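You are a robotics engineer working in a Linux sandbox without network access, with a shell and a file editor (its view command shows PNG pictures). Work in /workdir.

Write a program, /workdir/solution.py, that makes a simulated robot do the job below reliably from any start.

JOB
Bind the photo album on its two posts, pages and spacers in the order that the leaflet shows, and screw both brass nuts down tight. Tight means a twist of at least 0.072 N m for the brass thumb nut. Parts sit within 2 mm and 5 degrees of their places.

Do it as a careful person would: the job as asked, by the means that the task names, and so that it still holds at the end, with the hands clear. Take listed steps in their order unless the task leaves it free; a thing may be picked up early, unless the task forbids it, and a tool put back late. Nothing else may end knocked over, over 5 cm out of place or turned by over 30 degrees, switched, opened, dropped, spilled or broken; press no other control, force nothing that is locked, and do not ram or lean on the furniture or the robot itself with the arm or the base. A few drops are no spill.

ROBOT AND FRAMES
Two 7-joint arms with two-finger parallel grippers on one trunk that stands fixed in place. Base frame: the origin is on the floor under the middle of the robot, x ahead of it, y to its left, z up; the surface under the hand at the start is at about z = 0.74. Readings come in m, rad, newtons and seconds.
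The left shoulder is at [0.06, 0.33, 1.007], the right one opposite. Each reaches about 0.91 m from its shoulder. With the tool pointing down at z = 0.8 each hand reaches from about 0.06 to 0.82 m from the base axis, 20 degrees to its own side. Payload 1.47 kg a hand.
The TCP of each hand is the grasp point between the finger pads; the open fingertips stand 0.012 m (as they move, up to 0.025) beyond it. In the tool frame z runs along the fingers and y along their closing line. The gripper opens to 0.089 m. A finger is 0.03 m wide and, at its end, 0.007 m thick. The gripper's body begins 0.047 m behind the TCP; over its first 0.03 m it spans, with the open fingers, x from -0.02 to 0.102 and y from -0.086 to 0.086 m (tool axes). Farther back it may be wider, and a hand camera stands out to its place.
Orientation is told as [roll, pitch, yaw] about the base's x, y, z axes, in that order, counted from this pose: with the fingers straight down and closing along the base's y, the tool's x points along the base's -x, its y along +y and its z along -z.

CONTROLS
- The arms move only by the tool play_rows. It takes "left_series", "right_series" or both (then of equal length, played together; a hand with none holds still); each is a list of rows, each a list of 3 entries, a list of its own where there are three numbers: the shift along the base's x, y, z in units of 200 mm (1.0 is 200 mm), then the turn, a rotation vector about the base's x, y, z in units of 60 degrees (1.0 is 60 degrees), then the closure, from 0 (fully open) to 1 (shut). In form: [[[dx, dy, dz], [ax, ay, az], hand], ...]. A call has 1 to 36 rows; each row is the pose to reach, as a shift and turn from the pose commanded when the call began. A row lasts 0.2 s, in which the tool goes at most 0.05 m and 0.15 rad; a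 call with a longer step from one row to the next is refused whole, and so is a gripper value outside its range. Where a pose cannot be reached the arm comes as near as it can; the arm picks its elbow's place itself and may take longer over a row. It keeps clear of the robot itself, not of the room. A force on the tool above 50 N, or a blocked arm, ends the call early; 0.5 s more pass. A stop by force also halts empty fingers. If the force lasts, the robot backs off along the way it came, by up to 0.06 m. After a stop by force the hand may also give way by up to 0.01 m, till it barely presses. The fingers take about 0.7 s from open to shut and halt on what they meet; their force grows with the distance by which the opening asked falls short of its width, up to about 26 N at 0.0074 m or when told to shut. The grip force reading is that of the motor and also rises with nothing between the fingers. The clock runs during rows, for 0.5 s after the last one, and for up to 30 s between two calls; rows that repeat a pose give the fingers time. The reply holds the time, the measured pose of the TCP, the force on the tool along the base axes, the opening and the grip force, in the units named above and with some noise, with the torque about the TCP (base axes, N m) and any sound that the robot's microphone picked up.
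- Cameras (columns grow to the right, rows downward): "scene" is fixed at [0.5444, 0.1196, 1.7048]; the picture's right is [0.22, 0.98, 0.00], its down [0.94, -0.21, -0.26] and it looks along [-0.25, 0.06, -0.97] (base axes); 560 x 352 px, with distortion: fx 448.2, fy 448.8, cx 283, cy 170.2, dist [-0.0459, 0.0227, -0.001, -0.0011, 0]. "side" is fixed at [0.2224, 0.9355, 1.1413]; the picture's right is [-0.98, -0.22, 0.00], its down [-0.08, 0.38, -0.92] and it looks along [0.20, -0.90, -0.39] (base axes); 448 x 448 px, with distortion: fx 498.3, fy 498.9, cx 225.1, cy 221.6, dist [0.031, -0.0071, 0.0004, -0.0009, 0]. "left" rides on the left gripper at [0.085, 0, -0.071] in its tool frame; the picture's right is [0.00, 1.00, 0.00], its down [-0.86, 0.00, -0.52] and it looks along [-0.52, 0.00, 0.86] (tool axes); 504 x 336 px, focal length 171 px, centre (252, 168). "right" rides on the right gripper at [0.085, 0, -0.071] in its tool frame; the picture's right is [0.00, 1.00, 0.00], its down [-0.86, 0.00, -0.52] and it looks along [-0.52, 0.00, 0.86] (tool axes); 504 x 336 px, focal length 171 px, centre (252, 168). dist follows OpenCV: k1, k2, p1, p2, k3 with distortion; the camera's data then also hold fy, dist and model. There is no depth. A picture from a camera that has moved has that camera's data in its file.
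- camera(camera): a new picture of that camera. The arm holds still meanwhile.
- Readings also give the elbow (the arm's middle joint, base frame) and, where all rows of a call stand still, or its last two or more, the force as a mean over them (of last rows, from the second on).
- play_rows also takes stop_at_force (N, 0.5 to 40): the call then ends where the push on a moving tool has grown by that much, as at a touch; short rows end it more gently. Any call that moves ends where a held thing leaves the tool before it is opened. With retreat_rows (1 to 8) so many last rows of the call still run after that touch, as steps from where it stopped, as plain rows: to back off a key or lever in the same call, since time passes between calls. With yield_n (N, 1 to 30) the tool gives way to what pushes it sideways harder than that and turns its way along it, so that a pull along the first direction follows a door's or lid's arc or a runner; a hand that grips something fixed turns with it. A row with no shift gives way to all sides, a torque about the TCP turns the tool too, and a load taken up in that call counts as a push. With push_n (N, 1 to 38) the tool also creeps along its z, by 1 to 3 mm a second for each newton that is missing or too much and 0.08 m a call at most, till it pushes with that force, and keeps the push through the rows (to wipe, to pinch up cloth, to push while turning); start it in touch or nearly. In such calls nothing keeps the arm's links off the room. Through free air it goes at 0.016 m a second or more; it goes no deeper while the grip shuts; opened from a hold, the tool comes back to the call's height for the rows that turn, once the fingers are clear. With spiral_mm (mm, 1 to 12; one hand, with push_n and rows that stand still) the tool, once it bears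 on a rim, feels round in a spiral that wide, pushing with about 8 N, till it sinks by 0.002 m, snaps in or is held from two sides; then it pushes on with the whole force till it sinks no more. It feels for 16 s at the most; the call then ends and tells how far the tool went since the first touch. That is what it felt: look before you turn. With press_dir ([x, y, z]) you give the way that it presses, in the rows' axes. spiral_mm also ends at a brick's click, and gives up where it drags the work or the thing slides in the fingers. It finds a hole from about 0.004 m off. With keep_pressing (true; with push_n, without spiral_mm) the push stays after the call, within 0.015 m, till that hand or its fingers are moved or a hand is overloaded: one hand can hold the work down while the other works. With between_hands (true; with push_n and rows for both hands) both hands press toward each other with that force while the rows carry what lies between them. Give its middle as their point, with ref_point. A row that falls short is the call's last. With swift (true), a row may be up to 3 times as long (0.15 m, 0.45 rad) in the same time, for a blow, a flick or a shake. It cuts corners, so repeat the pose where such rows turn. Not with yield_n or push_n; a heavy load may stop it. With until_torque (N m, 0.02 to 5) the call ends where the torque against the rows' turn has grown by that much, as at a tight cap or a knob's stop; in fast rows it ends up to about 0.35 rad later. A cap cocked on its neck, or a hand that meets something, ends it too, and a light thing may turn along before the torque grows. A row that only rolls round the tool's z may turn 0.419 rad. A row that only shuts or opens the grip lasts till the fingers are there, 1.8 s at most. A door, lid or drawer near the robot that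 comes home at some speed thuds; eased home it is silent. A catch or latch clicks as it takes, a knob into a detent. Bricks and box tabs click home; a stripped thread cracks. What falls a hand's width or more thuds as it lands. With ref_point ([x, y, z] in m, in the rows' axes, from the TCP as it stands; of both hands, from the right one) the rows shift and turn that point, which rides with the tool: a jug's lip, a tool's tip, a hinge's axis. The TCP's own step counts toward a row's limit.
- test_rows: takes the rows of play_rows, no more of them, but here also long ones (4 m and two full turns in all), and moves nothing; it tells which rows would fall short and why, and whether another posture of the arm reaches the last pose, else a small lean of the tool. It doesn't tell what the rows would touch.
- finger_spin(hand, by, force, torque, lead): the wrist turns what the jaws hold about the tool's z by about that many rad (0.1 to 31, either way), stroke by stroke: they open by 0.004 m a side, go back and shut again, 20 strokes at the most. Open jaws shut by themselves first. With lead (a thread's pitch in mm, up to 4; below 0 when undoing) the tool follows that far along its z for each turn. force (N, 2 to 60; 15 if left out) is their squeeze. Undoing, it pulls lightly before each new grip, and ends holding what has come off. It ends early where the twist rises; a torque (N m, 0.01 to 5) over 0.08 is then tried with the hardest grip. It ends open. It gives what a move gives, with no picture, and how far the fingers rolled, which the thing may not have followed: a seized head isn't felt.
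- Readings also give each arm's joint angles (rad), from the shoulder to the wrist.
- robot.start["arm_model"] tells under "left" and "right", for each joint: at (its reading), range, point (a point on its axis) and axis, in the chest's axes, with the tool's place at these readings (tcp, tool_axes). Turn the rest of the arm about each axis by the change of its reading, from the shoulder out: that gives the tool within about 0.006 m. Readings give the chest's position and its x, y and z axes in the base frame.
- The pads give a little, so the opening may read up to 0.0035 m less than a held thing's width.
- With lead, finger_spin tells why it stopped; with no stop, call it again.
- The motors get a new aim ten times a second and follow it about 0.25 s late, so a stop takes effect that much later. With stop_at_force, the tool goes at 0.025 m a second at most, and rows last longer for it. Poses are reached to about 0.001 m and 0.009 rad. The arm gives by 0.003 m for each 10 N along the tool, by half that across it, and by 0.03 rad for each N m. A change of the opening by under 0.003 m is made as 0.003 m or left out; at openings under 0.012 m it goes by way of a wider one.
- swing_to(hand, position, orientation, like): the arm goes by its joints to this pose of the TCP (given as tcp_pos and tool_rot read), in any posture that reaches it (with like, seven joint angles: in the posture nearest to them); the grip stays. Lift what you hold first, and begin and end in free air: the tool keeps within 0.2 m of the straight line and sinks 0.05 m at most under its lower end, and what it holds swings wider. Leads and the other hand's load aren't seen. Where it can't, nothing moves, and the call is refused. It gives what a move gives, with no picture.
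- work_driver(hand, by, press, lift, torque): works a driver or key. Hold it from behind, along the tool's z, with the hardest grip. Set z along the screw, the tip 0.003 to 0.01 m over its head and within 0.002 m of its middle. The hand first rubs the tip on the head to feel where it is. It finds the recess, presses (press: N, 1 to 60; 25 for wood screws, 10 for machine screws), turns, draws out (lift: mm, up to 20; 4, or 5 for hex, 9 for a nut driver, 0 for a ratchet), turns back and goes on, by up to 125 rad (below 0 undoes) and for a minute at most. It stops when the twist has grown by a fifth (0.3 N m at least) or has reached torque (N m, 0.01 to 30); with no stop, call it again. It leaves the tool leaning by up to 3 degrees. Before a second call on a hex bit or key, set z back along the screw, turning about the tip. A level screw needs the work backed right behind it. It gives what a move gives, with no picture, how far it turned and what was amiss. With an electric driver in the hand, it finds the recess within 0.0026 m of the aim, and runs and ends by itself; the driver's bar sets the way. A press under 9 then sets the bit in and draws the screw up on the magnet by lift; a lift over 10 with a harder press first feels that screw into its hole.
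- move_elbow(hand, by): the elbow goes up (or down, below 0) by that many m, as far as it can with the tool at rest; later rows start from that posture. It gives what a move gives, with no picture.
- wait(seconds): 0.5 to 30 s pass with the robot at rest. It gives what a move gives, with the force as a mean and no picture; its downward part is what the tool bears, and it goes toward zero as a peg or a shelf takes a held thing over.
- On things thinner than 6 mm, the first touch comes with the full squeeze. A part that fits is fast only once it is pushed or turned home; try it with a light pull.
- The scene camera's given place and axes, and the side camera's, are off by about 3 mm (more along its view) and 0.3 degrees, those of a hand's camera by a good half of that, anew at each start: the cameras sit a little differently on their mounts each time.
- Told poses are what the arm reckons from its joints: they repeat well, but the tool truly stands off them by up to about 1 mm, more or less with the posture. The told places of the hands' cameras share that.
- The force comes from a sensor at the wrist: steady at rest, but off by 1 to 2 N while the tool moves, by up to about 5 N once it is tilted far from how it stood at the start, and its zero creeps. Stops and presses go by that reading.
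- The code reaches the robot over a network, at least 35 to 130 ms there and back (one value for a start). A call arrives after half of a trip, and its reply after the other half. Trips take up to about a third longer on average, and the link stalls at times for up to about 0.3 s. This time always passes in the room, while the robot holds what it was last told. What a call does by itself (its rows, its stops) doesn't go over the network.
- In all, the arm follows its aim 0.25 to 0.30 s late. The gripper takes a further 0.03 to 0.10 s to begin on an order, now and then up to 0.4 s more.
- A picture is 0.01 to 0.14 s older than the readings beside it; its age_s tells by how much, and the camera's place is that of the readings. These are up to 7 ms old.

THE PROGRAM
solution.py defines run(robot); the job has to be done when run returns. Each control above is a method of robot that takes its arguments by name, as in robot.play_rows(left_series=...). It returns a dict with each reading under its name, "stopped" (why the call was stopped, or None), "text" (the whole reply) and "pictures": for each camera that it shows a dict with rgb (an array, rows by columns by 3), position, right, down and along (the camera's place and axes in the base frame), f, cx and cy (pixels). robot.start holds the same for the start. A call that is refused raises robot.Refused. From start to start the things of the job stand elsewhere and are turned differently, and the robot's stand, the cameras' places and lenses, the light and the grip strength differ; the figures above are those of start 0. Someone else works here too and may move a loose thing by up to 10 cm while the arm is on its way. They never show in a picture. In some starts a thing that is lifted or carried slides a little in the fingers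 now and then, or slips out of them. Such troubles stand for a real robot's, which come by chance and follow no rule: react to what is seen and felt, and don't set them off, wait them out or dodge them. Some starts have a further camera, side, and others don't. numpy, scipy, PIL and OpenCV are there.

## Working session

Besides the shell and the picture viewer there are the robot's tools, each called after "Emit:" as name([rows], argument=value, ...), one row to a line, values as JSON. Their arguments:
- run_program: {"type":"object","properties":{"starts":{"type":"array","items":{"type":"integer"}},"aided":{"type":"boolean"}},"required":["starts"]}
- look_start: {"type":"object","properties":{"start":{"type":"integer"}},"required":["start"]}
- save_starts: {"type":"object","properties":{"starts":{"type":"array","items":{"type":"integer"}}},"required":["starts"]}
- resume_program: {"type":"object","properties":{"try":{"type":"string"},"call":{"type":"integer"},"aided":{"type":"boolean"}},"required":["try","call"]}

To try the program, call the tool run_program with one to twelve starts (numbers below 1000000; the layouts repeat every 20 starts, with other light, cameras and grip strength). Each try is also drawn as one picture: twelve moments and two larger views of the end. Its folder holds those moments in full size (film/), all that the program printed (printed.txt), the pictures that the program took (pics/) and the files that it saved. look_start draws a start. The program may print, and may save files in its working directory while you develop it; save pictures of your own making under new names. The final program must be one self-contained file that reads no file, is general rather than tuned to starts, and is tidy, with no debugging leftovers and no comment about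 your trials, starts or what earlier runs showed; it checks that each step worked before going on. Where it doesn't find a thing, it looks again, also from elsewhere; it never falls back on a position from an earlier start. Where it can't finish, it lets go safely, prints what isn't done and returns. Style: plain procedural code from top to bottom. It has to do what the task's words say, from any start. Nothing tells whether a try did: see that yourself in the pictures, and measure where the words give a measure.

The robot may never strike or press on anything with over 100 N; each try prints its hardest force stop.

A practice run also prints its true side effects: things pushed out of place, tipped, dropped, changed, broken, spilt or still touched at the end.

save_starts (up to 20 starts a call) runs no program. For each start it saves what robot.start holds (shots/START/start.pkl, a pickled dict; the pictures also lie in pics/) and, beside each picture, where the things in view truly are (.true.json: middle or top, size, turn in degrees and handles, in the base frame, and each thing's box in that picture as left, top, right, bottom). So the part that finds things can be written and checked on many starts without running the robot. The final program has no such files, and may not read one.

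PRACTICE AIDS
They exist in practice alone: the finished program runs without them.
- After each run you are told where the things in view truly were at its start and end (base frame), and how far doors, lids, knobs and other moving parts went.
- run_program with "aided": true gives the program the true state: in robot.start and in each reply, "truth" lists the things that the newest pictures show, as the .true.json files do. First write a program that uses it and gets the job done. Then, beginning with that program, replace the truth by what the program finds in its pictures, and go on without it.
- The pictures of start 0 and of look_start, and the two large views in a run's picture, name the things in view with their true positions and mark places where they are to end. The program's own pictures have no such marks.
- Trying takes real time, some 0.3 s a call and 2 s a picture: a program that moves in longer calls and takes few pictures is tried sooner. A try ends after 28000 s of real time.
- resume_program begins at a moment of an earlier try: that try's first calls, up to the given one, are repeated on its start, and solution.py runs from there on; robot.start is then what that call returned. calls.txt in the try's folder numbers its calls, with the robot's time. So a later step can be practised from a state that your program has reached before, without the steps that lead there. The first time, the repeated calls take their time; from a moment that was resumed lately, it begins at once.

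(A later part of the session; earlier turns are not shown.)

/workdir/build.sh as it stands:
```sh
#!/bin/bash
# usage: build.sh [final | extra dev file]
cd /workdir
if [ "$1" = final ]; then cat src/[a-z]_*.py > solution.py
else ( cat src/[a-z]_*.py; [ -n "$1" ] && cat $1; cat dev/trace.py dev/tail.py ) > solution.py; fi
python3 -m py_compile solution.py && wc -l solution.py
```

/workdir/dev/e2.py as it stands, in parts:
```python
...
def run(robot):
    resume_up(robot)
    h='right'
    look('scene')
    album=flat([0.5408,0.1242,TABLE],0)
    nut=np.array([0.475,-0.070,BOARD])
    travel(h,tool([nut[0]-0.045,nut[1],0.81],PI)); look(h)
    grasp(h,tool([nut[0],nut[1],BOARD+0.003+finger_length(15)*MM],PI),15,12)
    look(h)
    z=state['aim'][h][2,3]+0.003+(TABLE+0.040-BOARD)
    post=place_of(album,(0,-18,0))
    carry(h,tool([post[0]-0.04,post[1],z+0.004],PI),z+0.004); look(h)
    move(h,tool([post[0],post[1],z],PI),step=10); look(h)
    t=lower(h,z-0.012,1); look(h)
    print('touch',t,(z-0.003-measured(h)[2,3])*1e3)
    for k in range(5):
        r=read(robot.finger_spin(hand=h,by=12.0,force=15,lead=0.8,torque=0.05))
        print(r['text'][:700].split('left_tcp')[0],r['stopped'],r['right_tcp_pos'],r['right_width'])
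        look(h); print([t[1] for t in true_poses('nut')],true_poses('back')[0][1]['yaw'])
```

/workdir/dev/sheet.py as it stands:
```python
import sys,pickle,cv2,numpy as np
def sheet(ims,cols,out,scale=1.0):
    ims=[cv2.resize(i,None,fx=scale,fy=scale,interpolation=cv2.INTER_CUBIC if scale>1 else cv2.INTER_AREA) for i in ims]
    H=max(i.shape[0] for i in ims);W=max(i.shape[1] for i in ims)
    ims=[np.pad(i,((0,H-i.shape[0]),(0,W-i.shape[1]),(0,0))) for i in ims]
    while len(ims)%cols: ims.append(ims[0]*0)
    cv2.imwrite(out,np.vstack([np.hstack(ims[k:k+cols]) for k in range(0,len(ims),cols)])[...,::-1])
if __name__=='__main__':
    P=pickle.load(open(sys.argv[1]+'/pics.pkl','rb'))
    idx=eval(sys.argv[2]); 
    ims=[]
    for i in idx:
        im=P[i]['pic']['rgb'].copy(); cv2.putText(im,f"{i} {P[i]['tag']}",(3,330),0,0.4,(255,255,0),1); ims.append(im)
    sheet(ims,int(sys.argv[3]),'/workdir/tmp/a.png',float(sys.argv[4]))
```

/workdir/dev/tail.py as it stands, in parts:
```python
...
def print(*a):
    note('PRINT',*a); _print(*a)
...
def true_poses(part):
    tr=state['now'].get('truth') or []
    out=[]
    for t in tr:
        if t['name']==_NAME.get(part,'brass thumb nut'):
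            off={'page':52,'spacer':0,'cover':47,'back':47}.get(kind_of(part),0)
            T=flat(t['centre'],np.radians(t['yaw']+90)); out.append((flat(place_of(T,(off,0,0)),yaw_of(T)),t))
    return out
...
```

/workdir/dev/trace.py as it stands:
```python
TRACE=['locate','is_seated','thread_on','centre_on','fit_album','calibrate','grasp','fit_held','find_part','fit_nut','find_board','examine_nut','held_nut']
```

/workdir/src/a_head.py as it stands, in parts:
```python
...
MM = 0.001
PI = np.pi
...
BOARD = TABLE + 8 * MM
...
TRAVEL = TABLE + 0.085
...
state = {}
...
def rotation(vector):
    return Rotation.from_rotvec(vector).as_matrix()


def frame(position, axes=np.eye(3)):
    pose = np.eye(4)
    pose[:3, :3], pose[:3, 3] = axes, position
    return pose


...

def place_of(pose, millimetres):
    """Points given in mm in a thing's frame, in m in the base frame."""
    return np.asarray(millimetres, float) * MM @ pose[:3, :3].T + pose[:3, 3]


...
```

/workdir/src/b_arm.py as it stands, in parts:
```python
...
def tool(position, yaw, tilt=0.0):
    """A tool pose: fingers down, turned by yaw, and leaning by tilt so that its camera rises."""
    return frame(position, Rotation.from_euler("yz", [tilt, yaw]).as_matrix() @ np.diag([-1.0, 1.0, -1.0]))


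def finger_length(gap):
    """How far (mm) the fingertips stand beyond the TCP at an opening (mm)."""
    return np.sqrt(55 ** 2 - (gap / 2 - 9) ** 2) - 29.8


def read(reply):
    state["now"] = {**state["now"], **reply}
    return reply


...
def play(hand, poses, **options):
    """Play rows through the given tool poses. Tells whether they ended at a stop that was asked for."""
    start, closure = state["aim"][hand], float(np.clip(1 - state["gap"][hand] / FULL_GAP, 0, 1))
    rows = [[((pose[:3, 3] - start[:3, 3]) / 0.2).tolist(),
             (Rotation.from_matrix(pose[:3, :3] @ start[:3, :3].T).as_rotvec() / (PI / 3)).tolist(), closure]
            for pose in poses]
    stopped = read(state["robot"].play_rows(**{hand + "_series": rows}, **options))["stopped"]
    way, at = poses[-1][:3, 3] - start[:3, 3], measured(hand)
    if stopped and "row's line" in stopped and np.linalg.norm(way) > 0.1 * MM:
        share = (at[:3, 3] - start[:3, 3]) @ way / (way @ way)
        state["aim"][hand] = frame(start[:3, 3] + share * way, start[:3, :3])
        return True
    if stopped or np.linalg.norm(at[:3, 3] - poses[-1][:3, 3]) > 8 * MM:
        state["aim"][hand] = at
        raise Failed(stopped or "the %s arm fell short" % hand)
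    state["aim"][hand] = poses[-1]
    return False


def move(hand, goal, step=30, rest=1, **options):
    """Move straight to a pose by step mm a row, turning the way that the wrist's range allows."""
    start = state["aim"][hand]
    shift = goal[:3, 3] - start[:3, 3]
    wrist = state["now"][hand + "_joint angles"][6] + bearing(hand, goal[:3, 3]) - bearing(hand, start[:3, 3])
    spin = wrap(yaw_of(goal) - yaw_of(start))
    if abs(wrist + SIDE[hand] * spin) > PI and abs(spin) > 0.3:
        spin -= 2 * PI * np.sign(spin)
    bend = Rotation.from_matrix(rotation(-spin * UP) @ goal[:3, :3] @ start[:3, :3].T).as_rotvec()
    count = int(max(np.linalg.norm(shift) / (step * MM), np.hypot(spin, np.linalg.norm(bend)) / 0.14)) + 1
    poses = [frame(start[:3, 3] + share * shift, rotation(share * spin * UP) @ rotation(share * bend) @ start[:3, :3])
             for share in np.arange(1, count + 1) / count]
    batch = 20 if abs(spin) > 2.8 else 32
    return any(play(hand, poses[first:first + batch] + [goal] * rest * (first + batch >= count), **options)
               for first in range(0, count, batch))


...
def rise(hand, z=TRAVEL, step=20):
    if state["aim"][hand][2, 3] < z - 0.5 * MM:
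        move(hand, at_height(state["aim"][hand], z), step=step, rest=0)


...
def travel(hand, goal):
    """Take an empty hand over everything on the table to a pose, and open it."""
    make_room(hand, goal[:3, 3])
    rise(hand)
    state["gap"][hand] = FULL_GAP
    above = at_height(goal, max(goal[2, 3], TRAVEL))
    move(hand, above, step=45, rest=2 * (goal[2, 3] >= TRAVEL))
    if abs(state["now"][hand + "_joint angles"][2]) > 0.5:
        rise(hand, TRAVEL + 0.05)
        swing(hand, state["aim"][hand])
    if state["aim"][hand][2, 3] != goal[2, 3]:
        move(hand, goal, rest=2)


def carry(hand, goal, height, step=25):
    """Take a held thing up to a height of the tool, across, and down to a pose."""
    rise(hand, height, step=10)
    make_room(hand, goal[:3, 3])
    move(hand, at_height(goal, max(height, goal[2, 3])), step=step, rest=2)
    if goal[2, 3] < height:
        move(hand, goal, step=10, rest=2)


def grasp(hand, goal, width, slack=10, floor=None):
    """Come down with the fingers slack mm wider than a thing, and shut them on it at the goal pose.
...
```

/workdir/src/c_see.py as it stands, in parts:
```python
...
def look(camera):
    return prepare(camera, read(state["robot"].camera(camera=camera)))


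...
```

View /workdir/tmp/a.png

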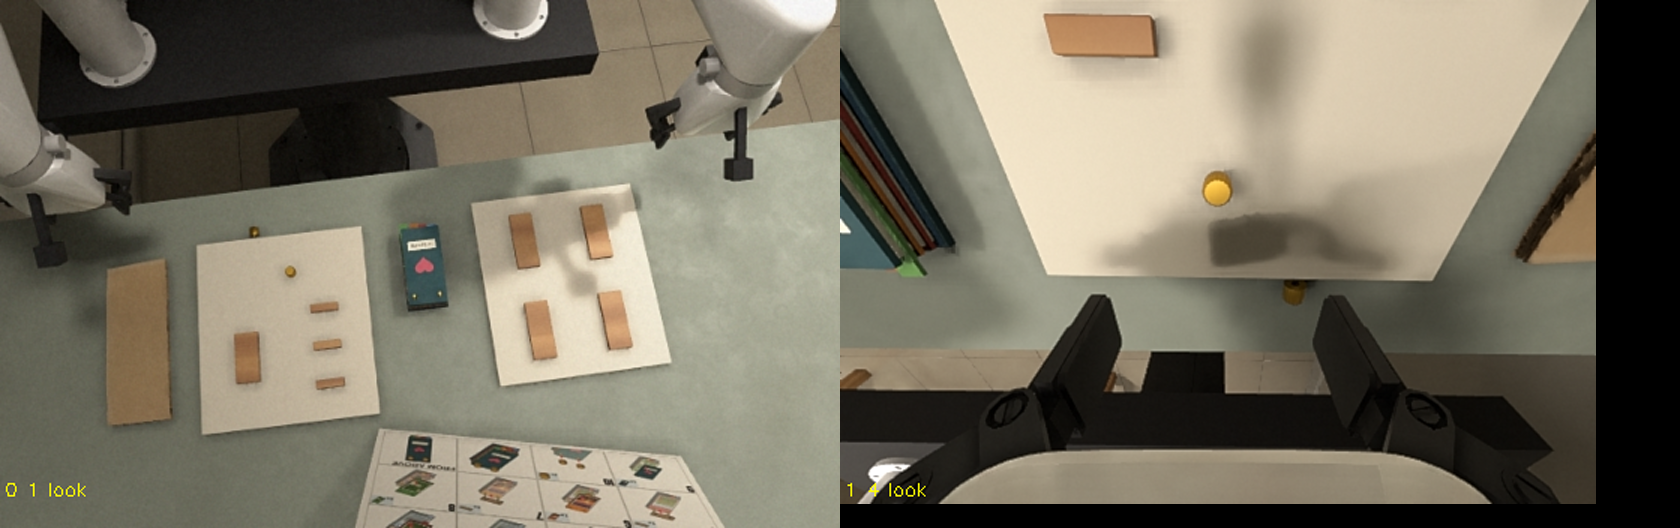

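```bash
cd /workdir && python3 - <<'EOF'
s=open('src/b_arm.py').read()
s=s.replace('''    state["aim"][hand] = poses[-1]
    return False
''','''    state["aim"][hand] = blend(poses[-1], at, 0.35 * (np.linalg.norm(way) > 2 * MM))
    return False
''')
s=s.replace('''    """Play rows through the given tool poses. Tells whether they ended at a stop that was asked for."""''','''    """Play rows through the given tool poses. Tells whether they ended at a touch that was asked for.

    Rows count from the commanded pose, which is not told, so it is tracked and drawn towards the readings.
    """''')
s=s.replace("def move(hand, goal, step=30, rest=1, **options):","def move(hand, goal, step=30, **options):").replace("[goal] * rest * (first + batch >= count)","[goal] * (first + batch >= count)")
import re
s=re.sub(r", rest=2 \* \(goal\[2, 3\] >= TRAVEL\)","",s); s=re.sub(r", rest=\d","",s)
s=s.replace("if state[\"aim\"][hand][2, 3] != goal[2, 3]:","if state[\"aim\"][hand][2, 3] > goal[2, 3] + 2 * MM:")
s=s.replace("if state[\"aim\"][hand][2, 3] < z - 0.5 * MM:","if state[\"aim\"][hand][2, 3] < z - MM:")
s=s.replace("if goal[2, 3] < height:","if goal[2, 3] < height - MM:")
open('src/b_arm.py','w').write(s)
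s=open('src/d_find.py').read(); s=re.sub(r", rest=\d","",s); open('src/d_find.py','w').write(s)
s=open('src/a_head.py').read()
s=s.replace('''def place_of(''','''def blend(a, b, share):
    turn = Rotation.from_matrix(b[:3, :3] @ a[:3, :3].T).as_rotvec()
    return frame(a[:3, 3] + share * (b[:3, 3] - a[:3, 3]), rotation(share * turn) @ a[:3, :3])


def place_of(''')
open('src/a_head.py','w').write(s)
s=open('dev/e2.py').read()
s=s.replace('''    grasp(h,tool([nut[0],nut[1],BOARD+0.003+finger_length(15)*MM],PI),15,12)
''','''    for _ in range(2):
        try:
            grasp(h,tool([nut[0],nut[1],BOARD+0.003+finger_length(15)*MM],PI),15,12); break
        except Failed:
            travel(h,tool([nut[0]-0.045,nut[1],0.85],PI)); look(h)
            nut=np.array([t[1]['centre'] for t in true_poses('nut') if t[1]['tilt']<10][0]); travel(h,tool([nut[0]-0.045,nut[1],0.81],PI)); look(h)
''').replace("print(r['text'][:700].split('left_tcp')[0],","print(")
open('dev/e2.py','w').write(s)
EOF
./build.sh dev/e2.py
```

```text
942 solution.py
```

Emit:
resume_program(try="runs/011_start4", call=212, aided=true)

```text
start 4: the program ran to its end; ended at 502 s after 38 calls; force stops 0; side effects: none; picture: runs/013_start4/film.png
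truly, at the start (base frame, m): album back middle [0.567, 0.129, 0.76], turned -54.0 degrees; lake page middle [0.603, 0.28, 0.759], turned -90.0 degrees; spacer strip middle [0.644, -0.026, 0.757], turned -91.0 degrees; poppies page middle [0.467, 0.39, 0.759], turned -90.0 degrees; spacer strip middle [0.589, -0.026, 0.757], turned -91.0 degrees; sunset page middle [0.603, 0.39, 0.759], turned -90.0 degrees; spacer strip middle [0.534, -0.025, 0.757], turned -91.0 degrees; daisies page middle [0.467, 0.28, 0.759], turned -90.0 degrees; album cover middle [0.598, -0.141, 0.756], turned -91.0 degrees; brass thumb nut middle [0.403, -0.121, 0.747], turned -81.0 degrees; brass thumb nut middle [0.475, -0.07, 0.754], turned -179.0 degrees; album cover board middle [0.554, -0.086, 0.748], turned -91.0 degrees; album page board middle [0.54, 0.335, 0.748], turned -90.0 degrees; cardboard base middle [0.55, -0.3, 0.745], turned 95.0 degrees; photo album leaflet middle [0.855, 0.218, 0.873], turned -103.0 degrees
truly, at the end (base frame, m): album back middle [0.51, 0.147, 0.76], turned -125.0 degrees; lake page middle [0.506, 0.148, 0.749], turned -124.0 degrees; spacer strip middle [0.549, 0.12, 0.761], turned -124.0 degrees; poppies page middle [0.505, 0.148, 0.754], turned -124.0 degrees; spacer strip middle [0.549, 0.12, 0.75], turned -124.0 degrees; sunset page middle [0.506, 0.149, 0.76], turned -124.0 degrees; spacer strip middle [0.549, 0.119, 0.755], turned -124.0 degrees; daisies page middle [0.506, 0.149, 0.765], turned -124.0 degrees; album cover middle [0.511, 0.147, 0.768], turned -125.0 degrees; brass thumb nut middle [0.403, -0.121, 0.747], turned -81.0 degrees; brass thumb nut middle [0.538, 0.105, 0.778], turned 156.0 degrees; album cover board middle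 [0.554, -0.086, 0.748], turned -91.0 degrees; album page board middle [0.54, 0.335, 0.748], turned -90.0 degrees; photo album leaflet middle [0.855, 0.218, 0.873], turned -103.0 degrees; cardboard base middle [0.55, -0.3, 0.745], turned 95.0 degrees
touch True 3.6567020722394483
None [0.54, 0.1062, 0.803] 0.0235
[{'name': 'brass thumb nut', 'centre': [0.403, -0.121, 0.747], 'size': [0.015, 0.015, 0.013], 'yaw': -81.0, 'tilt': 87, 'foot_top_z': [0.737, 0.757]}, {'name': 'brass thumb nut', 'centre': [0.539, 0.105, 0.782], 'size': [0.015, 0.015, 0.013], 'yaw': -129.0, 'tilt': 0, 'foot_top_z': [0.775, 0.788]}] -125.0
None [0.5397, 0.1046, 0.8016] 0.0224
[{'name': 'brass thumb nut', 'centre': [0.403, -0.121, 0.747], 'size': [0.015, 0.015, 0.013], 'yaw': -81.0, 'tilt': 87, 'foot_top_z': [0.737, 0.757]}, {'name': 'brass thumb nut', 'centre': [0.54, 0.105, 0.78], 'size': [0.015, 0.015, 0.013], 'yaw': -94.0, 'tilt': 0, 'foot_top_z': [0.773, 0.786]}] -127.0
None [0.5394, 0.1037, 0.8004] 0.0224
[{'name': 'brass thumb nut', 'centre': [0.403, -0.121, 0.747], 'size': [0.015, 0.015, 0.013], 'yaw': -81.0, 'tilt': 87, 'foot_top_z': [0.737, 0.757]}, {'name': 'brass thumb nut', 'centre': [0.54, 0.105, 0.778], 'size': [0.015, 0.015, 0.013], 'yaw': -60.0, 'tilt': 0, 'foot_top_z': [0.772, 0.785]}] -129.0
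the twist at the wrist rose to the torque asked for [0.5383, 0.1051, 0.8005] 0.0229
[{'name': 'brass thumb nut', 'centre': [0.403, -0.121, 0.747], 'size': [0.015, 0.015, 0.013], 'yaw': -81.0, 'tilt': 87, 'foot_top_z': [0.737, 0.757]}, {'name': 'brass thumb nut', 'centre': [0.539, 0.105, 0.778], 'size': [0.015, 0.015, 0.013], 'yaw': 153.0, 'tilt': 0, 'foot_top_z': [0.772, 0.785]}] -128.0
the twist at the wrist rose to the torque asked for [0.5384, 0.105, 0.8006] 0.0235
[{'name': 'brass thumb nut', 'centre': [0.403, -0.121, 0.747], 'size': [0.015, 0.015, 0.013], 'yaw': -81.0, 'tilt': 87, 'foot_top_z': [0.737, 0.757]}, {'name': 'brass thumb nut', 'centre': [0.538, 0.105, 0.778], 'size': [0.015, 0.015, 0.013], 'yaw': 156.0, 'tilt': 0, 'foot_top_z': [0.772, 0.785]}] -125.0
clock 502 cpu 1 pics 13
```

```bash
cd /workdir && cut -c1-330 runs/013_start4/log.txt | tail -n +12 | sed "s/'name': 'brass thumb nut', //g; s/'size': \[[^]]*\], //g; s/'box': \[[^]]*\]//g"; python3 dev/sheet.py runs/013_start4 "range(3,12)" 3 1.0
```

```text
# grasp ['right'] FAILED the fingers missed what they were to take
10 t314.7 play_rows move<rise<travel  R p[474.4, -69.7, 825.5] r[-0.002, 0.0, -3.14] F[-0.3, 0.3, 0.2] T[-0.04, -0.05, -0.01] w6.8 g0.1 j3=-0.45 j7=0.42 E[-0.2, 0.2, 0.5]
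11 t316.4 play_rows move<travel  R p[430.0, -69.5, 849.9] r[0.0, -0.002, -3.141] F[-0.1, 0.1, 0.2] T[-0.01, -0.01, -0.01] w88.9 g0.1 j3=-0.46 j7=0.55 E[0.0, 0.5, -0.1]
12 t316.4 camera look {'camera': 'right'} PIC2
13 t317.6 play_rows move<travel  R p[390.5, -120.5, 824.9] r[0.0, -0.002, -3.141] F[-0.4, 0.3, 0.1] T[-0.03, -0.05, -0.01] w88.9 g0.1 j3=-0.48 j7=0.57 E[-0.5, -0.5, -0.1]
14 t318.6 play_rows move<travel  R p[391.2, -119.9, 810.1] r[0.002, -0.002, -3.141] F[-0.3, 0.3, 0.4] T[-0.03, -0.05, 0.0] w88.9 g0.0 j3=-0.47 j7=0.54 E[0.2, 0.1, 0.1]
15 t318.6 camera look {'camera': 'right'} PIC3
16 t319.8 play_rows move<grasp  R p[436.1, -119.5, 809.8] r[0.002, -0.003, -3.141] F[-0.5, -0.1, 0.4] T[0.01, -0.07, -0.01] w27.5 g0.1 j3=-0.47 j7=0.42 E[0.1, 0.5, -0.2]
17 t321.0 play_rows move<grasp  R p[436.3, -120.5, 788.1] r[0.002, 0.003, -3.142] F[-0.8, 0.3, 0.3] T[-0.03, -0.12, -0.01] w27.5 g0.0 j3=-0.51 j7=0.37 E[0.3, -0.5, -0.1]
18 t323.0 play_rows move<lower<grasp {'stop_at_force': 3.0} R p[436.4, -120.4, 776.4] r[0.002, 0.004, 3.142] F[-0.2, 0.3, 0.0] T[-0.03, -0.03, -0.01] w27.5 g0.1 j3=-0.49 j7=0.34 E[0.3, -0.2, 0.2]
19 t324.4 play_rows set_gap<grasp  R p[436.4, -120.4, 776.3] r[0.002, 0.004, 3.142] F[-0.3, 0.3, 0.3] T[-0.04, -0.05, -0.01] w17.6 g0.0 j3=-0.49 j7=0.34 E[0.2, -0.1, 0.0]
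20 t325.7 play_rows set_gap<grasp  R p[436.4, -120.4, 776.4] r[0.002, 0.004, 3.142] F[-0.4, 0.2, 0.2] T[-0.03, -0.05, -0.01] w14.7 g22.2 j3=-0.49 j7=0.34 E[0.2, -0.1, 0.1]
# grasp ['right'] -> None
21 t325.7 camera look {'camera': 'right'} PIC4
22 t327.4 play_rows move<rise<carry  R p[436.3, -120.6, 815.3] r[0.002, 0.004, 3.142] F[-0.4, 0.1, 0.1] T[-0.01, -0.06, -0.01] w14.7 g22.4 j3=-0.53 j7=0.42 E[0.1, -0.3, 0.0]
23 t330.1 play_rows move<carry  R p[501.0, 106.1, 814.7] r[-0.005, 0.004, 3.14] F[-0.3, 0.0, -0.1] T[0.0, -0.04, -0.01] w14.7 g22.8 j3=-0.36 j7=0.61 E[0.2, -0.1, -0.6]
24 t330.1 camera look {'camera': 'right'} PIC5
25 t332.0 play_rows move  R p[540.9, 106.3, 811.2] r[-0.003, 0.002, 3.141] F[-0.4, 0.1, -0.1] T[-0.01, -0.05, 0.0] w14.7 g21.9 j3=-0.34 j7=0.58 E[0.1, 0.1, -0.1]
26 t332.0 camera look {'camera': 'right'} PIC6
27 t334.4 play_rows move<lower {'stop_at_force': 3.0} R p[540.1, 106.2, 804.6] r[-0.002, 0.002, 3.141] F[0.0, 0.6, 0.9] T[-0.06, -0.06, -0.01] w14.7 g22.3 j3=-0.34 j7=0.58 STOP:stopped in row 9 (right hand): the force on the tool changed by as much as was asked; the commanded pose now lies on the row's line, as far along as the 
28 t334.4 camera look {'camera': 'right'} PIC7
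# PRINT touch True 3.6567020722394483
29 t381.5 finger_spin  {'by': 12.0, 'force': 15, 'lead': 0.8, 'torque': 0.05} R p[540.0, 106.2, 803.0] r[-0.007, -0.012, -2.586] F[-0.3, 0.3, 0.6] T[-0.04, -0.04, 0.0] w23.5 g0.1 j3=0.07 j7=0.20
      > fingers rolled: 12.008
      > strokes: 6
# PRINT None [0.54, 0.1062, 0.803] 0.0235
30 t381.5 camera look {'camera': 'right'} PIC8
# PRINT [{'centre': [0.403, -0.121, 0.747], 'yaw': -81.0, 'tilt': 87, 'foot_top_z': [0.737, 0.757]}, {'centre': [0.539, 0.105, 0.782], 'yaw': -129.0, 'tilt': 0, 'foot_top_z': [0.775, 0.788]}] -125.0
31 t420.2 finger_spin  {'by': 12.0, 'force': 15, 'lead': 0.8, 'torque': 0.05} R p[539.7, 104.6, 801.6] r[0.013, 0.003, 1.119] F[-0.4, 0.3, 0.3] T[-0.05, -0.05, 0.0] w22.4 g0.0 j3=-0.34 j7=2.59
      > fingers rolled: 12.008
      > strokes: 5
# PRINT None [0.5397, 0.1046, 0.8016] 0.0224
32 t420.2 camera look {'camera': 'right'} PIC9
# PRINT [{'centre': [0.403, -0.121, 0.747], 'yaw': -81.0, 'tilt': 87, 'foot_top_z': [0.737, 0.757]}, {'centre': [0.54, 0.105, 0.78], 'yaw': -94.0, 'tilt': 0, 'foot_top_z': [0.773, 0.786]}] -127.0
33 t467.1 finger_spin  {'by': 12.0, 'force': 15, 'lead': 0.8, 'torque': 0.05} R p[539.4, 103.7, 800.4] r[0.012, -0.007, 1.674] F[-0.3, 0.3, 0.7] T[-0.04, -0.03, 0.0] w22.4 g0.1 j3=-0.21 j7=2.09
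      > fingers rolled: 12.008
      > strokes: 5
# PRINT None [0.5394, 0.1037, 0.8004] 0.0224
34 t467.1 camera look {'camera': 'right'} PIC10
# PRINT [{'centre': [0.403, -0.121, 0.747], 'yaw': -81.0, 'tilt': 87, 'foot_top_z': [0.737, 0.757]}, {'centre': [0.54, 0.105, 0.778], 'yaw': -60.0, 'tilt': 0, 'foot_top_z': [0.772, 0.785]}] -129.0
35 t490.8 finger_spin  {'by': 12.0, 'force': 15, 'lead': 0.8, 'torque': 0.05} R p[538.3, 105.1, 800.5] r[0.003, -0.013, -3.041] F[-0.3, 0.6, 0.8] T[-0.09, -0.04, -0.01] w22.9 g0.0 j3=0.09 j7=0.67 STOP:the twist at the wrist rose to the torque asked for
      > fingers rolled: 2.443
      > strokes: 3
# PRINT the twist at the wrist rose to the torque asked for [0.5383, 0.1051, 0.8005] 0.0229
36 t490.8 camera look {'camera': 'right'} PIC11
# PRINT [{'centre': [0.403, -0.121, 0.747], 'yaw': -81.0, 'tilt': 87, 'foot_top_z': [0.737, 0.757]}, {'centre': [0.539, 0.105, 0.778], 'yaw': 153.0, 'tilt': 0, 'foot_top_z': [0.772, 0.785]}] -128.0
37 t501.5 finger_spin  {'by': 12.0, 'force': 15, 'lead': 0.8, 'torque': 0.05} R p[538.4, 105.0, 800.6] r[0.003, -0.014, -3.07] F[-0.3, 0.1, 0.5] T[0.0, -0.04, 0.0] w23.5 g0.1 j3=0.09 j7=0.70 STOP:the twist at the wrist rose to the torque asked for
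      > fingers rolled: 0.017
      > strokes: 2
# PRINT the twist at the wrist rose to the torque asked for [0.5384, 0.105, 0.8006] 0.0235
38 t501.5 camera look {'camera': 'right'} PIC12
# PRINT [{'centre': [0.403, -0.121, 0.747], 'yaw': -81.0, 'tilt': 87, 'foot_top_z': [0.737, 0.757]}, {'centre': [0.538, 0.105, 0.778], 'yaw': 156.0, 'tilt': 0, 'foot_top_z': [0.772, 0.785]}] -125.0
```

View /workdir/tmp/a.png

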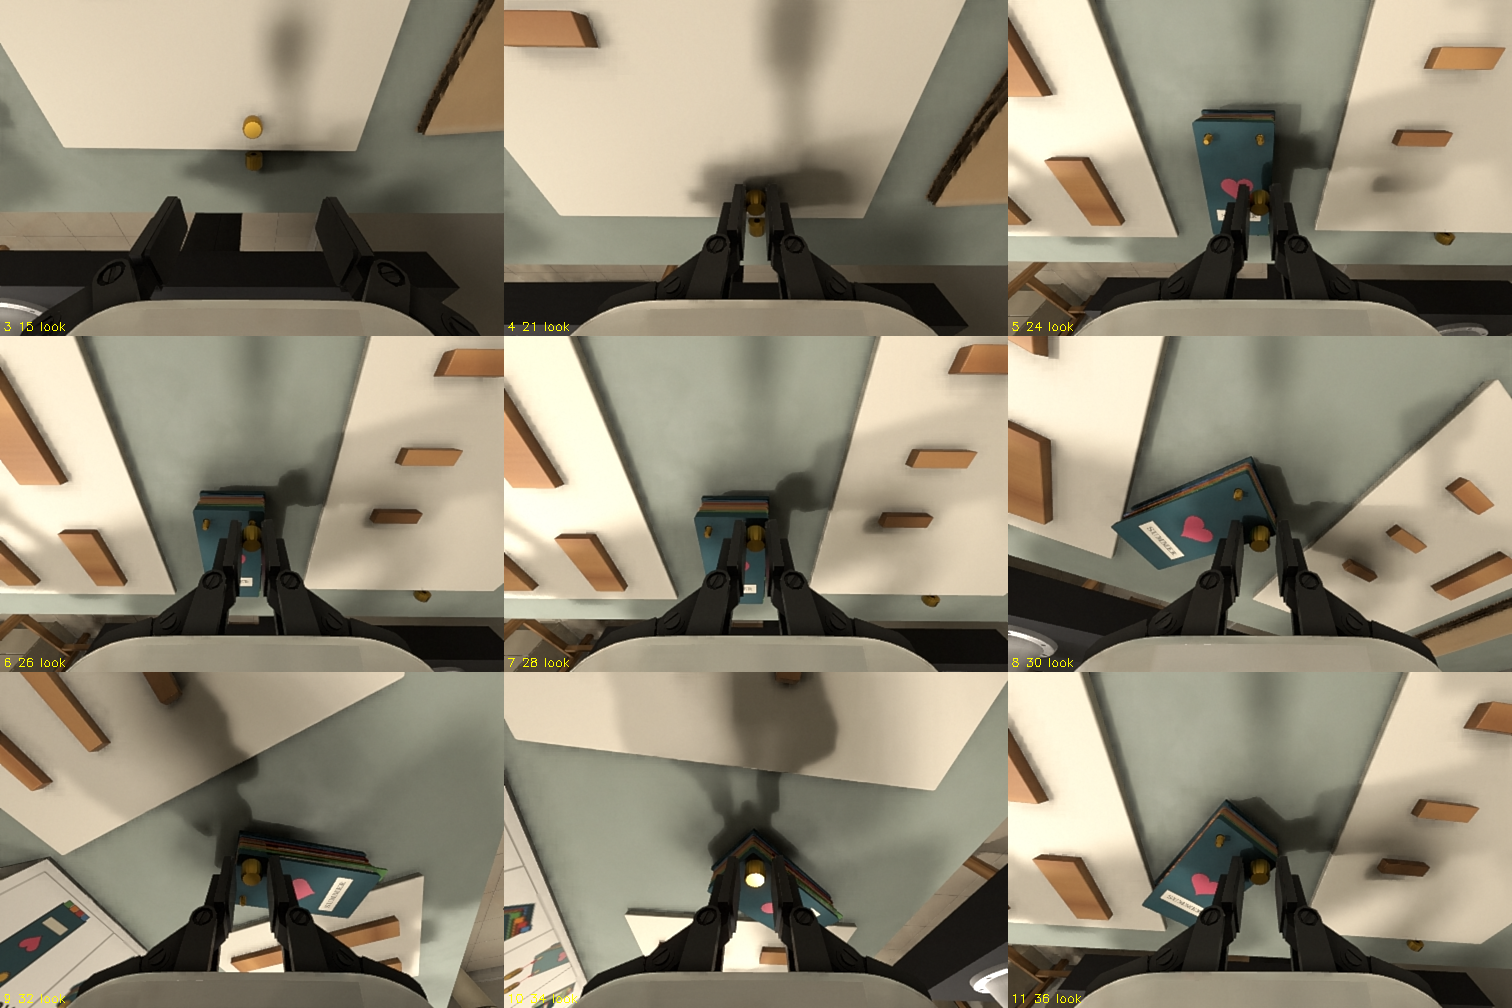

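```bash
cd /workdir && ls && cat build.sh && wc -l src/* dev/* && cat src/a_head.py src/b_arm.py
```

```text
__pycache__
build.sh
dev
pics
runs
shots
solution.py
src
start0
tmp
#!/bin/bash
# usage: build.sh [final | extra dev file]
cd /workdir
if [ "$1" = final ]; then cat src/[a-z]_*.py > solution.py
else ( cat src/[a-z]_*.py; [ -n "$1" ] && cat $1; cat dev/trace.py dev/tail.py ) > solution.py; fi
python3 -m py_compile solution.py && wc -l solution.py
  106 src/a_head.py
  222 src/b_arm.py
  308 src/c_see.py
  104 src/d_find.py
   74 src/e_stack.py
   39 dev/base.py
   19 dev/e1.py
   38 dev/e2.py
    6 dev/ehead.py
   14 dev/geo.py
   24 dev/kin.py
   37 dev/off.py
   14 dev/sheet.py
   89 dev/tail.py
    1 dev/trace.py
 1095 total
"""Bind the photo album: thread pages, spacers and cover on the two posts, then screw both nuts down."""
import cv2
import numpy as np
from scipy.ndimage import gaussian_filter1d
from scipy.spatial.transform import Rotation

MM = 0.001
PI = np.pi
HANDS = ("left", "right")
SIDE = {"left": 1, "right": -1}
UP = np.array([0.0, 0.0, 1.0])

# Heights in the base frame (m).
TABLE = 0.740
BOARD = TABLE + 8 * MM
RIBS = TABLE + 15.8 * MM
TRAVEL = TABLE + 0.085

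# Sizes (mm). A flat part's frame lies midway between its holes or posts, on the plate's underside,
# with x towards the spine and z up.
PAGES = ("blue", "red", "orange", "green")
ORDER = ("blue", "spacer", "red", "spacer", "orange", "spacer", "green", "cover")
TAB = {"blue": 21, "red": 7, "orange": -7, "green": -21}
PLATE = {
    "page": dict(x=(-105, 11), half=28, thick=2.4, under=0, grip=-12),
    "spacer": dict(x=(-11, 11), half=28, thick=3, under=0, grip=0),
    "cover": dict(x=(-105, 11), half=28, thick=4, under=3, grip=-12),
    "back": dict(x=(-107, 13), half=30, thick=5.6, under=0, grip=0),
}
POST_Y, POST_RADIUS, POST_TOP, HOLE_RADIUS = 18, 2.35, 40, 3
NUT_RADIUS, NUT_HEIGHT = 7.5, 13
BOARD_HALF = (140, 125)
FULL_GAP = 88.9

# Hue, its tolerance (degrees) and the range of saturation, after white balance.
COLOURS = {
    "teal": (185, 13, 0.20, 0.70),
    "blue": (208, 12, 0.25, 0.70),
    "red": (7, 13, 0.40, 0.90),
    "orange": (32, 13, 0.48, 0.90),
    "green": (101, 20, 0.27, 0.60),
    "tan": (37, 10, 0.25, 0.50),
    "pink": (348, 16, 0.30, 0.80),
    "brass": (44, 12, 0.54, 1.10),
    "plain": (0, 999, -1.0, 0.21),
}

# What the program knows: the robot, its last readings, the commanded poses and the things seen.
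state = {}


class Failed(Exception):
    """A step that could not be done."""


# ---------------------------------------------------------------- geometry

def wrap(angle):
    return (angle + PI) % (2 * PI) - PI


def rotation(vector):
    return Rotation.from_rotvec(vector).as_matrix()


def frame(position, axes=np.eye(3)):
    pose = np.eye(4)
    pose[:3, :3], pose[:3, 3] = axes, position
    return pose


def flat(position, yaw):
    return frame(position, rotation(yaw * UP))


def blend(a, b, share):
    turn = Rotation.from_matrix(b[:3, :3] @ a[:3, :3].T).as_rotvec()
    return frame(a[:3, 3] + share * (b[:3, 3] - a[:3, 3]), rotation(share * turn) @ a[:3, :3])


def place_of(pose, millimetres):
    """Points given in mm in a thing's frame, in m in the base frame."""
    return np.asarray(millimetres, float) * MM @ pose[:3, :3].T + pose[:3, 3]


def yaw_of(pose):
    return np.arctan2(-pose[0, 1], pose[1, 1])


def lean_of(pose):
    return np.arccos(np.clip(abs(pose[2, 2]), 0, 1))


def apart(a, b):
    """Horizontal distance between two places."""
    return np.hypot(a[0] - b[0], a[1] - b[1])


def kind_of(part):
    return "page" if part in PAGES else part


def colour_of(part):
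    return {"spacer": "tan", "cover": "teal", "back": "teal"}.get(part, part)


# ---------------------------------------------------------------- arms

def tool(position, yaw, tilt=0.0):
    """A tool pose: fingers down, turned by yaw, and leaning by tilt so that its camera rises."""
    return frame(position, Rotation.from_euler("yz", [tilt, yaw]).as_matrix() @ np.diag([-1.0, 1.0, -1.0]))


def finger_length(gap):
    """How far (mm) the fingertips stand beyond the TCP at an opening (mm)."""
    return np.sqrt(55 ** 2 - (gap / 2 - 9) ** 2) - 29.8


def read(reply):
    state["now"] = {**state["now"], **reply}
    return reply


def measured(hand):
    now = state["now"]
    axes = Rotation.from_euler("xyz", now[hand + "_tool_rot"]).as_matrix() @ np.diag([-1.0, 1.0, -1.0])
    return frame(now[hand + "_tcp_pos"], axes)


def opening(hand):
    return state["now"][hand + "_width"] / MM


def shoulder(hand):
    return np.array(state["model"][hand]["point"][0]) + state["now"]["chest position"]


def reach(hand, position):
    return apart(shoulder(hand), position)


def bearing(hand, position):
    """The angle by which the arm has to swing inward to point at a place."""
    offset = position - shoulder(hand)
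    return -SIDE[hand] * np.arctan2(offset[1], offset[0])


def wrist_angle(hand, pose):
    """The last joint's angle at a pose, with the elbow straight above the arm."""
    return wrap(bearing(hand, pose[:3, 3]) - PI + SIDE[hand] * yaw_of(pose))


def forward(hand, joints):
    """The tool's pose, and each joint's point and axis."""
    model = state["model"][hand]
    link, points, axes = frame(state["now"]["chest position"]), [], []
    for point, axis, angle in zip(np.array(model["point"]), np.array(model["axis"]), joints - model["at"]):
        axis = axis / np.linalg.norm(axis)
        points.append(place_of(link, point / MM))
        axes.append(link[:3, :3] @ axis)
        turn = rotation(axis * angle)
        link = link @ frame(point - turn @ point, turn)
    return link @ frame(model["tcp"], np.array(model["tool_axes"]).T), np.array(points), np.array(axes)


def posture(hand, pose):
    """Joint angles that reach a pose with the elbow up, away from the wall; None if there are none."""
    joints = np.array([bearing(hand, pose[:3, 3]), 0.3, 0, 1.8, 0, 1.0, wrist_angle(hand, pose)])
    free = [0, 1, 3, 4, 5, 6]
    for _ in range(60):
        at, points, axes = forward(hand, joints)
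        turn = Rotation.from_matrix(pose[:3, :3] @ at[:3, :3].T).as_rotvec()
        error = np.r_[pose[:3, 3] - at[:3, 3], 0.3 * turn]
        if np.linalg.norm(error) < 0.3 * MM:
            return joints
        jacobian = np.vstack([np.cross(axes, at[:3, 3] - points).T, 0.3 * axes.T])[:, free]
        step = jacobian.T @ np.linalg.solve(jacobian @ jacobian.T + 1e-4 * np.eye(6), error)
        joints[free] += step / max(1, np.abs(step).max() / 0.4)
    return None


def margin(hand, pose):
    """How far (rad) the arm is from its joints' ends and from being stretched straight at a pose."""
    joints = posture(hand, pose)
    if joints is None:
        return -1.0
    low, high = np.array(state["model"][hand]["range"]).T
    return min((joints - low).min(), (high - joints).min(), joints[3] - 0.6)


def swing(hand, pose):
    """Go through free air to a pose, in the posture with the elbow up."""
    joints = posture(hand, pose)
    if joints is None:
        raise Failed("a pose is out of the %s arm's reach" % hand)
    angles = Rotation.from_matrix(pose[:3, :3] @ np.diag([-1.0, 1.0, -1.0])).as_euler("xyz")
    reply = read(state["robot"].swing_to(hand=hand, position=pose[:3, 3].tolist(), orientation=angles.tolist(),
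                                         like=joints.tolist()))
    state["aim"][hand] = measured(hand) if reply["stopped"] else pose


def play(hand, poses, **options):
    """Play rows through the given tool poses. Tells whether they ended at a touch that was asked for.

    Rows count from the commanded pose, which is not told, so it is tracked and drawn towards the readings.
    """
    start, closure = state["aim"][hand], float(np.clip(1 - state["gap"][hand] / FULL_GAP, 0, 1))
    rows = [[((pose[:3, 3] - start[:3, 3]) / 0.2).tolist(),
             (Rotation.from_matrix(pose[:3, :3] @ start[:3, :3].T).as_rotvec() / (PI / 3)).tolist(), closure]
            for pose in poses]
    stopped = read(state["robot"].play_rows(**{hand + "_series": rows}, **options))["stopped"]
    way, at = poses[-1][:3, 3] - start[:3, 3], measured(hand)
    if stopped and "row's line" in stopped and np.linalg.norm(way) > 0.1 * MM:
        share = (at[:3, 3] - start[:3, 3]) @ way / (way @ way)
        state["aim"][hand] = frame(start[:3, 3] + share * way, start[:3, :3])
        return True
    if stopped or np.linalg.norm(at[:3, 3] - poses[-1][:3, 3]) > 8 * MM:
        state["aim"][hand] = at
        raise Failed(stopped or "the %s arm fell short" % hand)
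    state["aim"][hand] = blend(poses[-1], at, 0.35 * (np.linalg.norm(way) > 2 * MM))
    return False


def move(hand, goal, step=30, **options):
    """Move straight to a pose by step mm a row, turning the way that the wrist's range allows."""
    start = state["aim"][hand]
    shift = goal[:3, 3] - start[:3, 3]
    wrist = state["now"][hand + "_joint angles"][6] + bearing(hand, goal[:3, 3]) - bearing(hand, start[:3, 3])
    spin = wrap(yaw_of(goal) - yaw_of(start))
    if abs(wrist + SIDE[hand] * spin) > PI and abs(spin) > 0.3:
        spin -= 2 * PI * np.sign(spin)
    bend = Rotation.from_matrix(rotation(-spin * UP) @ goal[:3, :3] @ start[:3, :3].T).as_rotvec()
    count = int(max(np.linalg.norm(shift) / (step * MM), np.hypot(spin, np.linalg.norm(bend)) / 0.14)) + 1
    poses = [frame(start[:3, 3] + share * shift, rotation(share * spin * UP) @ rotation(share * bend) @ start[:3, :3])
             for share in np.arange(1, count + 1) / count]
    batch = 20 if abs(spin) > 2.8 else 32
    return any(play(hand, poses[first:first + batch] + [goal] * (first + batch >= count), **options)
               for first in range(0, count, batch))


def at_height(pose, z):
    return frame([pose[0, 3], pose[1, 3], z], pose[:3, :3])


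def rise(hand, z=TRAVEL, step=20):
    if state["aim"][hand][2, 3] < z - MM:
        move(hand, at_height(state["aim"][hand], z), step=step)


def lower(hand, z, step, force=3.0):
    """Go straight down, gently. Tells whether something was touched."""
    return move(hand, at_height(state["aim"][hand], z), step=step, stop_at_force=force)


def set_gap(hand, gap):
    """Open or shut the fingers to a gap (mm) and return the opening reached."""
    state["gap"][hand] = gap
    play(hand, [state["aim"][hand]] * 3)
    return opening(hand)


def park(hand):
    """Take a hand up and out of the other one's way."""
    rise(hand)
    goal = tool([0.40, 0.50 if hand == "left" else -0.30, TABLE + 0.17], PI)
    if np.linalg.norm(goal - state["aim"][hand]) > 0.01:
        move(hand, goal, step=45)


def make_room(hand, position):
    other = HANDS[1 - HANDS.index(hand)]
    if apart(state["aim"][other][:3, 3], position) < 0.38:
        park(other)


def travel(hand, goal):
    """Take an empty hand over everything on the table to a pose, and open it."""
    make_room(hand, goal[:3, 3])
    rise(hand)
    state["gap"][hand] = FULL_GAP
    above = at_height(goal, max(goal[2, 3], TRAVEL))
    move(hand, above, step=45)
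    if abs(state["now"][hand + "_joint angles"][2]) > 0.5:
        rise(hand, TRAVEL + 0.05)
        swing(hand, state["aim"][hand])
    if state["aim"][hand][2, 3] > goal[2, 3] + 2 * MM:
        move(hand, goal)


def carry(hand, goal, height, step=25):
    """Take a held thing up to a height of the tool, across, and down to a pose."""
    rise(hand, height, step=10)
    make_room(hand, goal[:3, 3])
    move(hand, at_height(goal, max(height, goal[2, 3])), step=step)
    if goal[2, 3] < height - MM:
        move(hand, goal, step=10)


def grasp(hand, goal, width, slack=10, floor=None):
    """Come down with the fingers slack mm wider than a thing, and shut them on it at the goal pose.

    Where the fingertips are to end at a floor, they feel for it first.
    """
    growth = (finger_length(width) - finger_length(width + slack)) * MM
    state["gap"][hand] = width + slack
    move(hand, at_height(goal, state["aim"][hand][2, 3]))
    move(hand, at_height(goal, goal[2, 3] + 0.012), step=15)
    touched = lower(hand, goal[2, 3] - (growth + 2 * MM) * bool(floor), 2)
    z = measured(hand)[2, 3] + growth + 0.6 * MM if touched else goal[2, 3]
    if z > goal[2, 3] + 3 * MM:
        raise Failed("the fingers came down on something")
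    if touched or floor:
        move(hand, at_height(goal, z))
    set_gap(hand, width + 3)
    if abs(set_gap(hand, width - 8) - width + 1) > 3:
        raise Failed("the fingers missed what they were to take")


def let_go(hand, slack=10):
    set_gap(hand, min(opening(hand) + slack, FULL_GAP))
    rise(hand, max(TRAVEL, state["aim"][hand][2, 3] + 0.02), step=12)


def nearer_hand(position):
    """The hand for which a place lies best: not stretched out, and not folded up."""
    return min(HANDS, key=lambda hand: abs(reach(hand, position) - 0.42))
```

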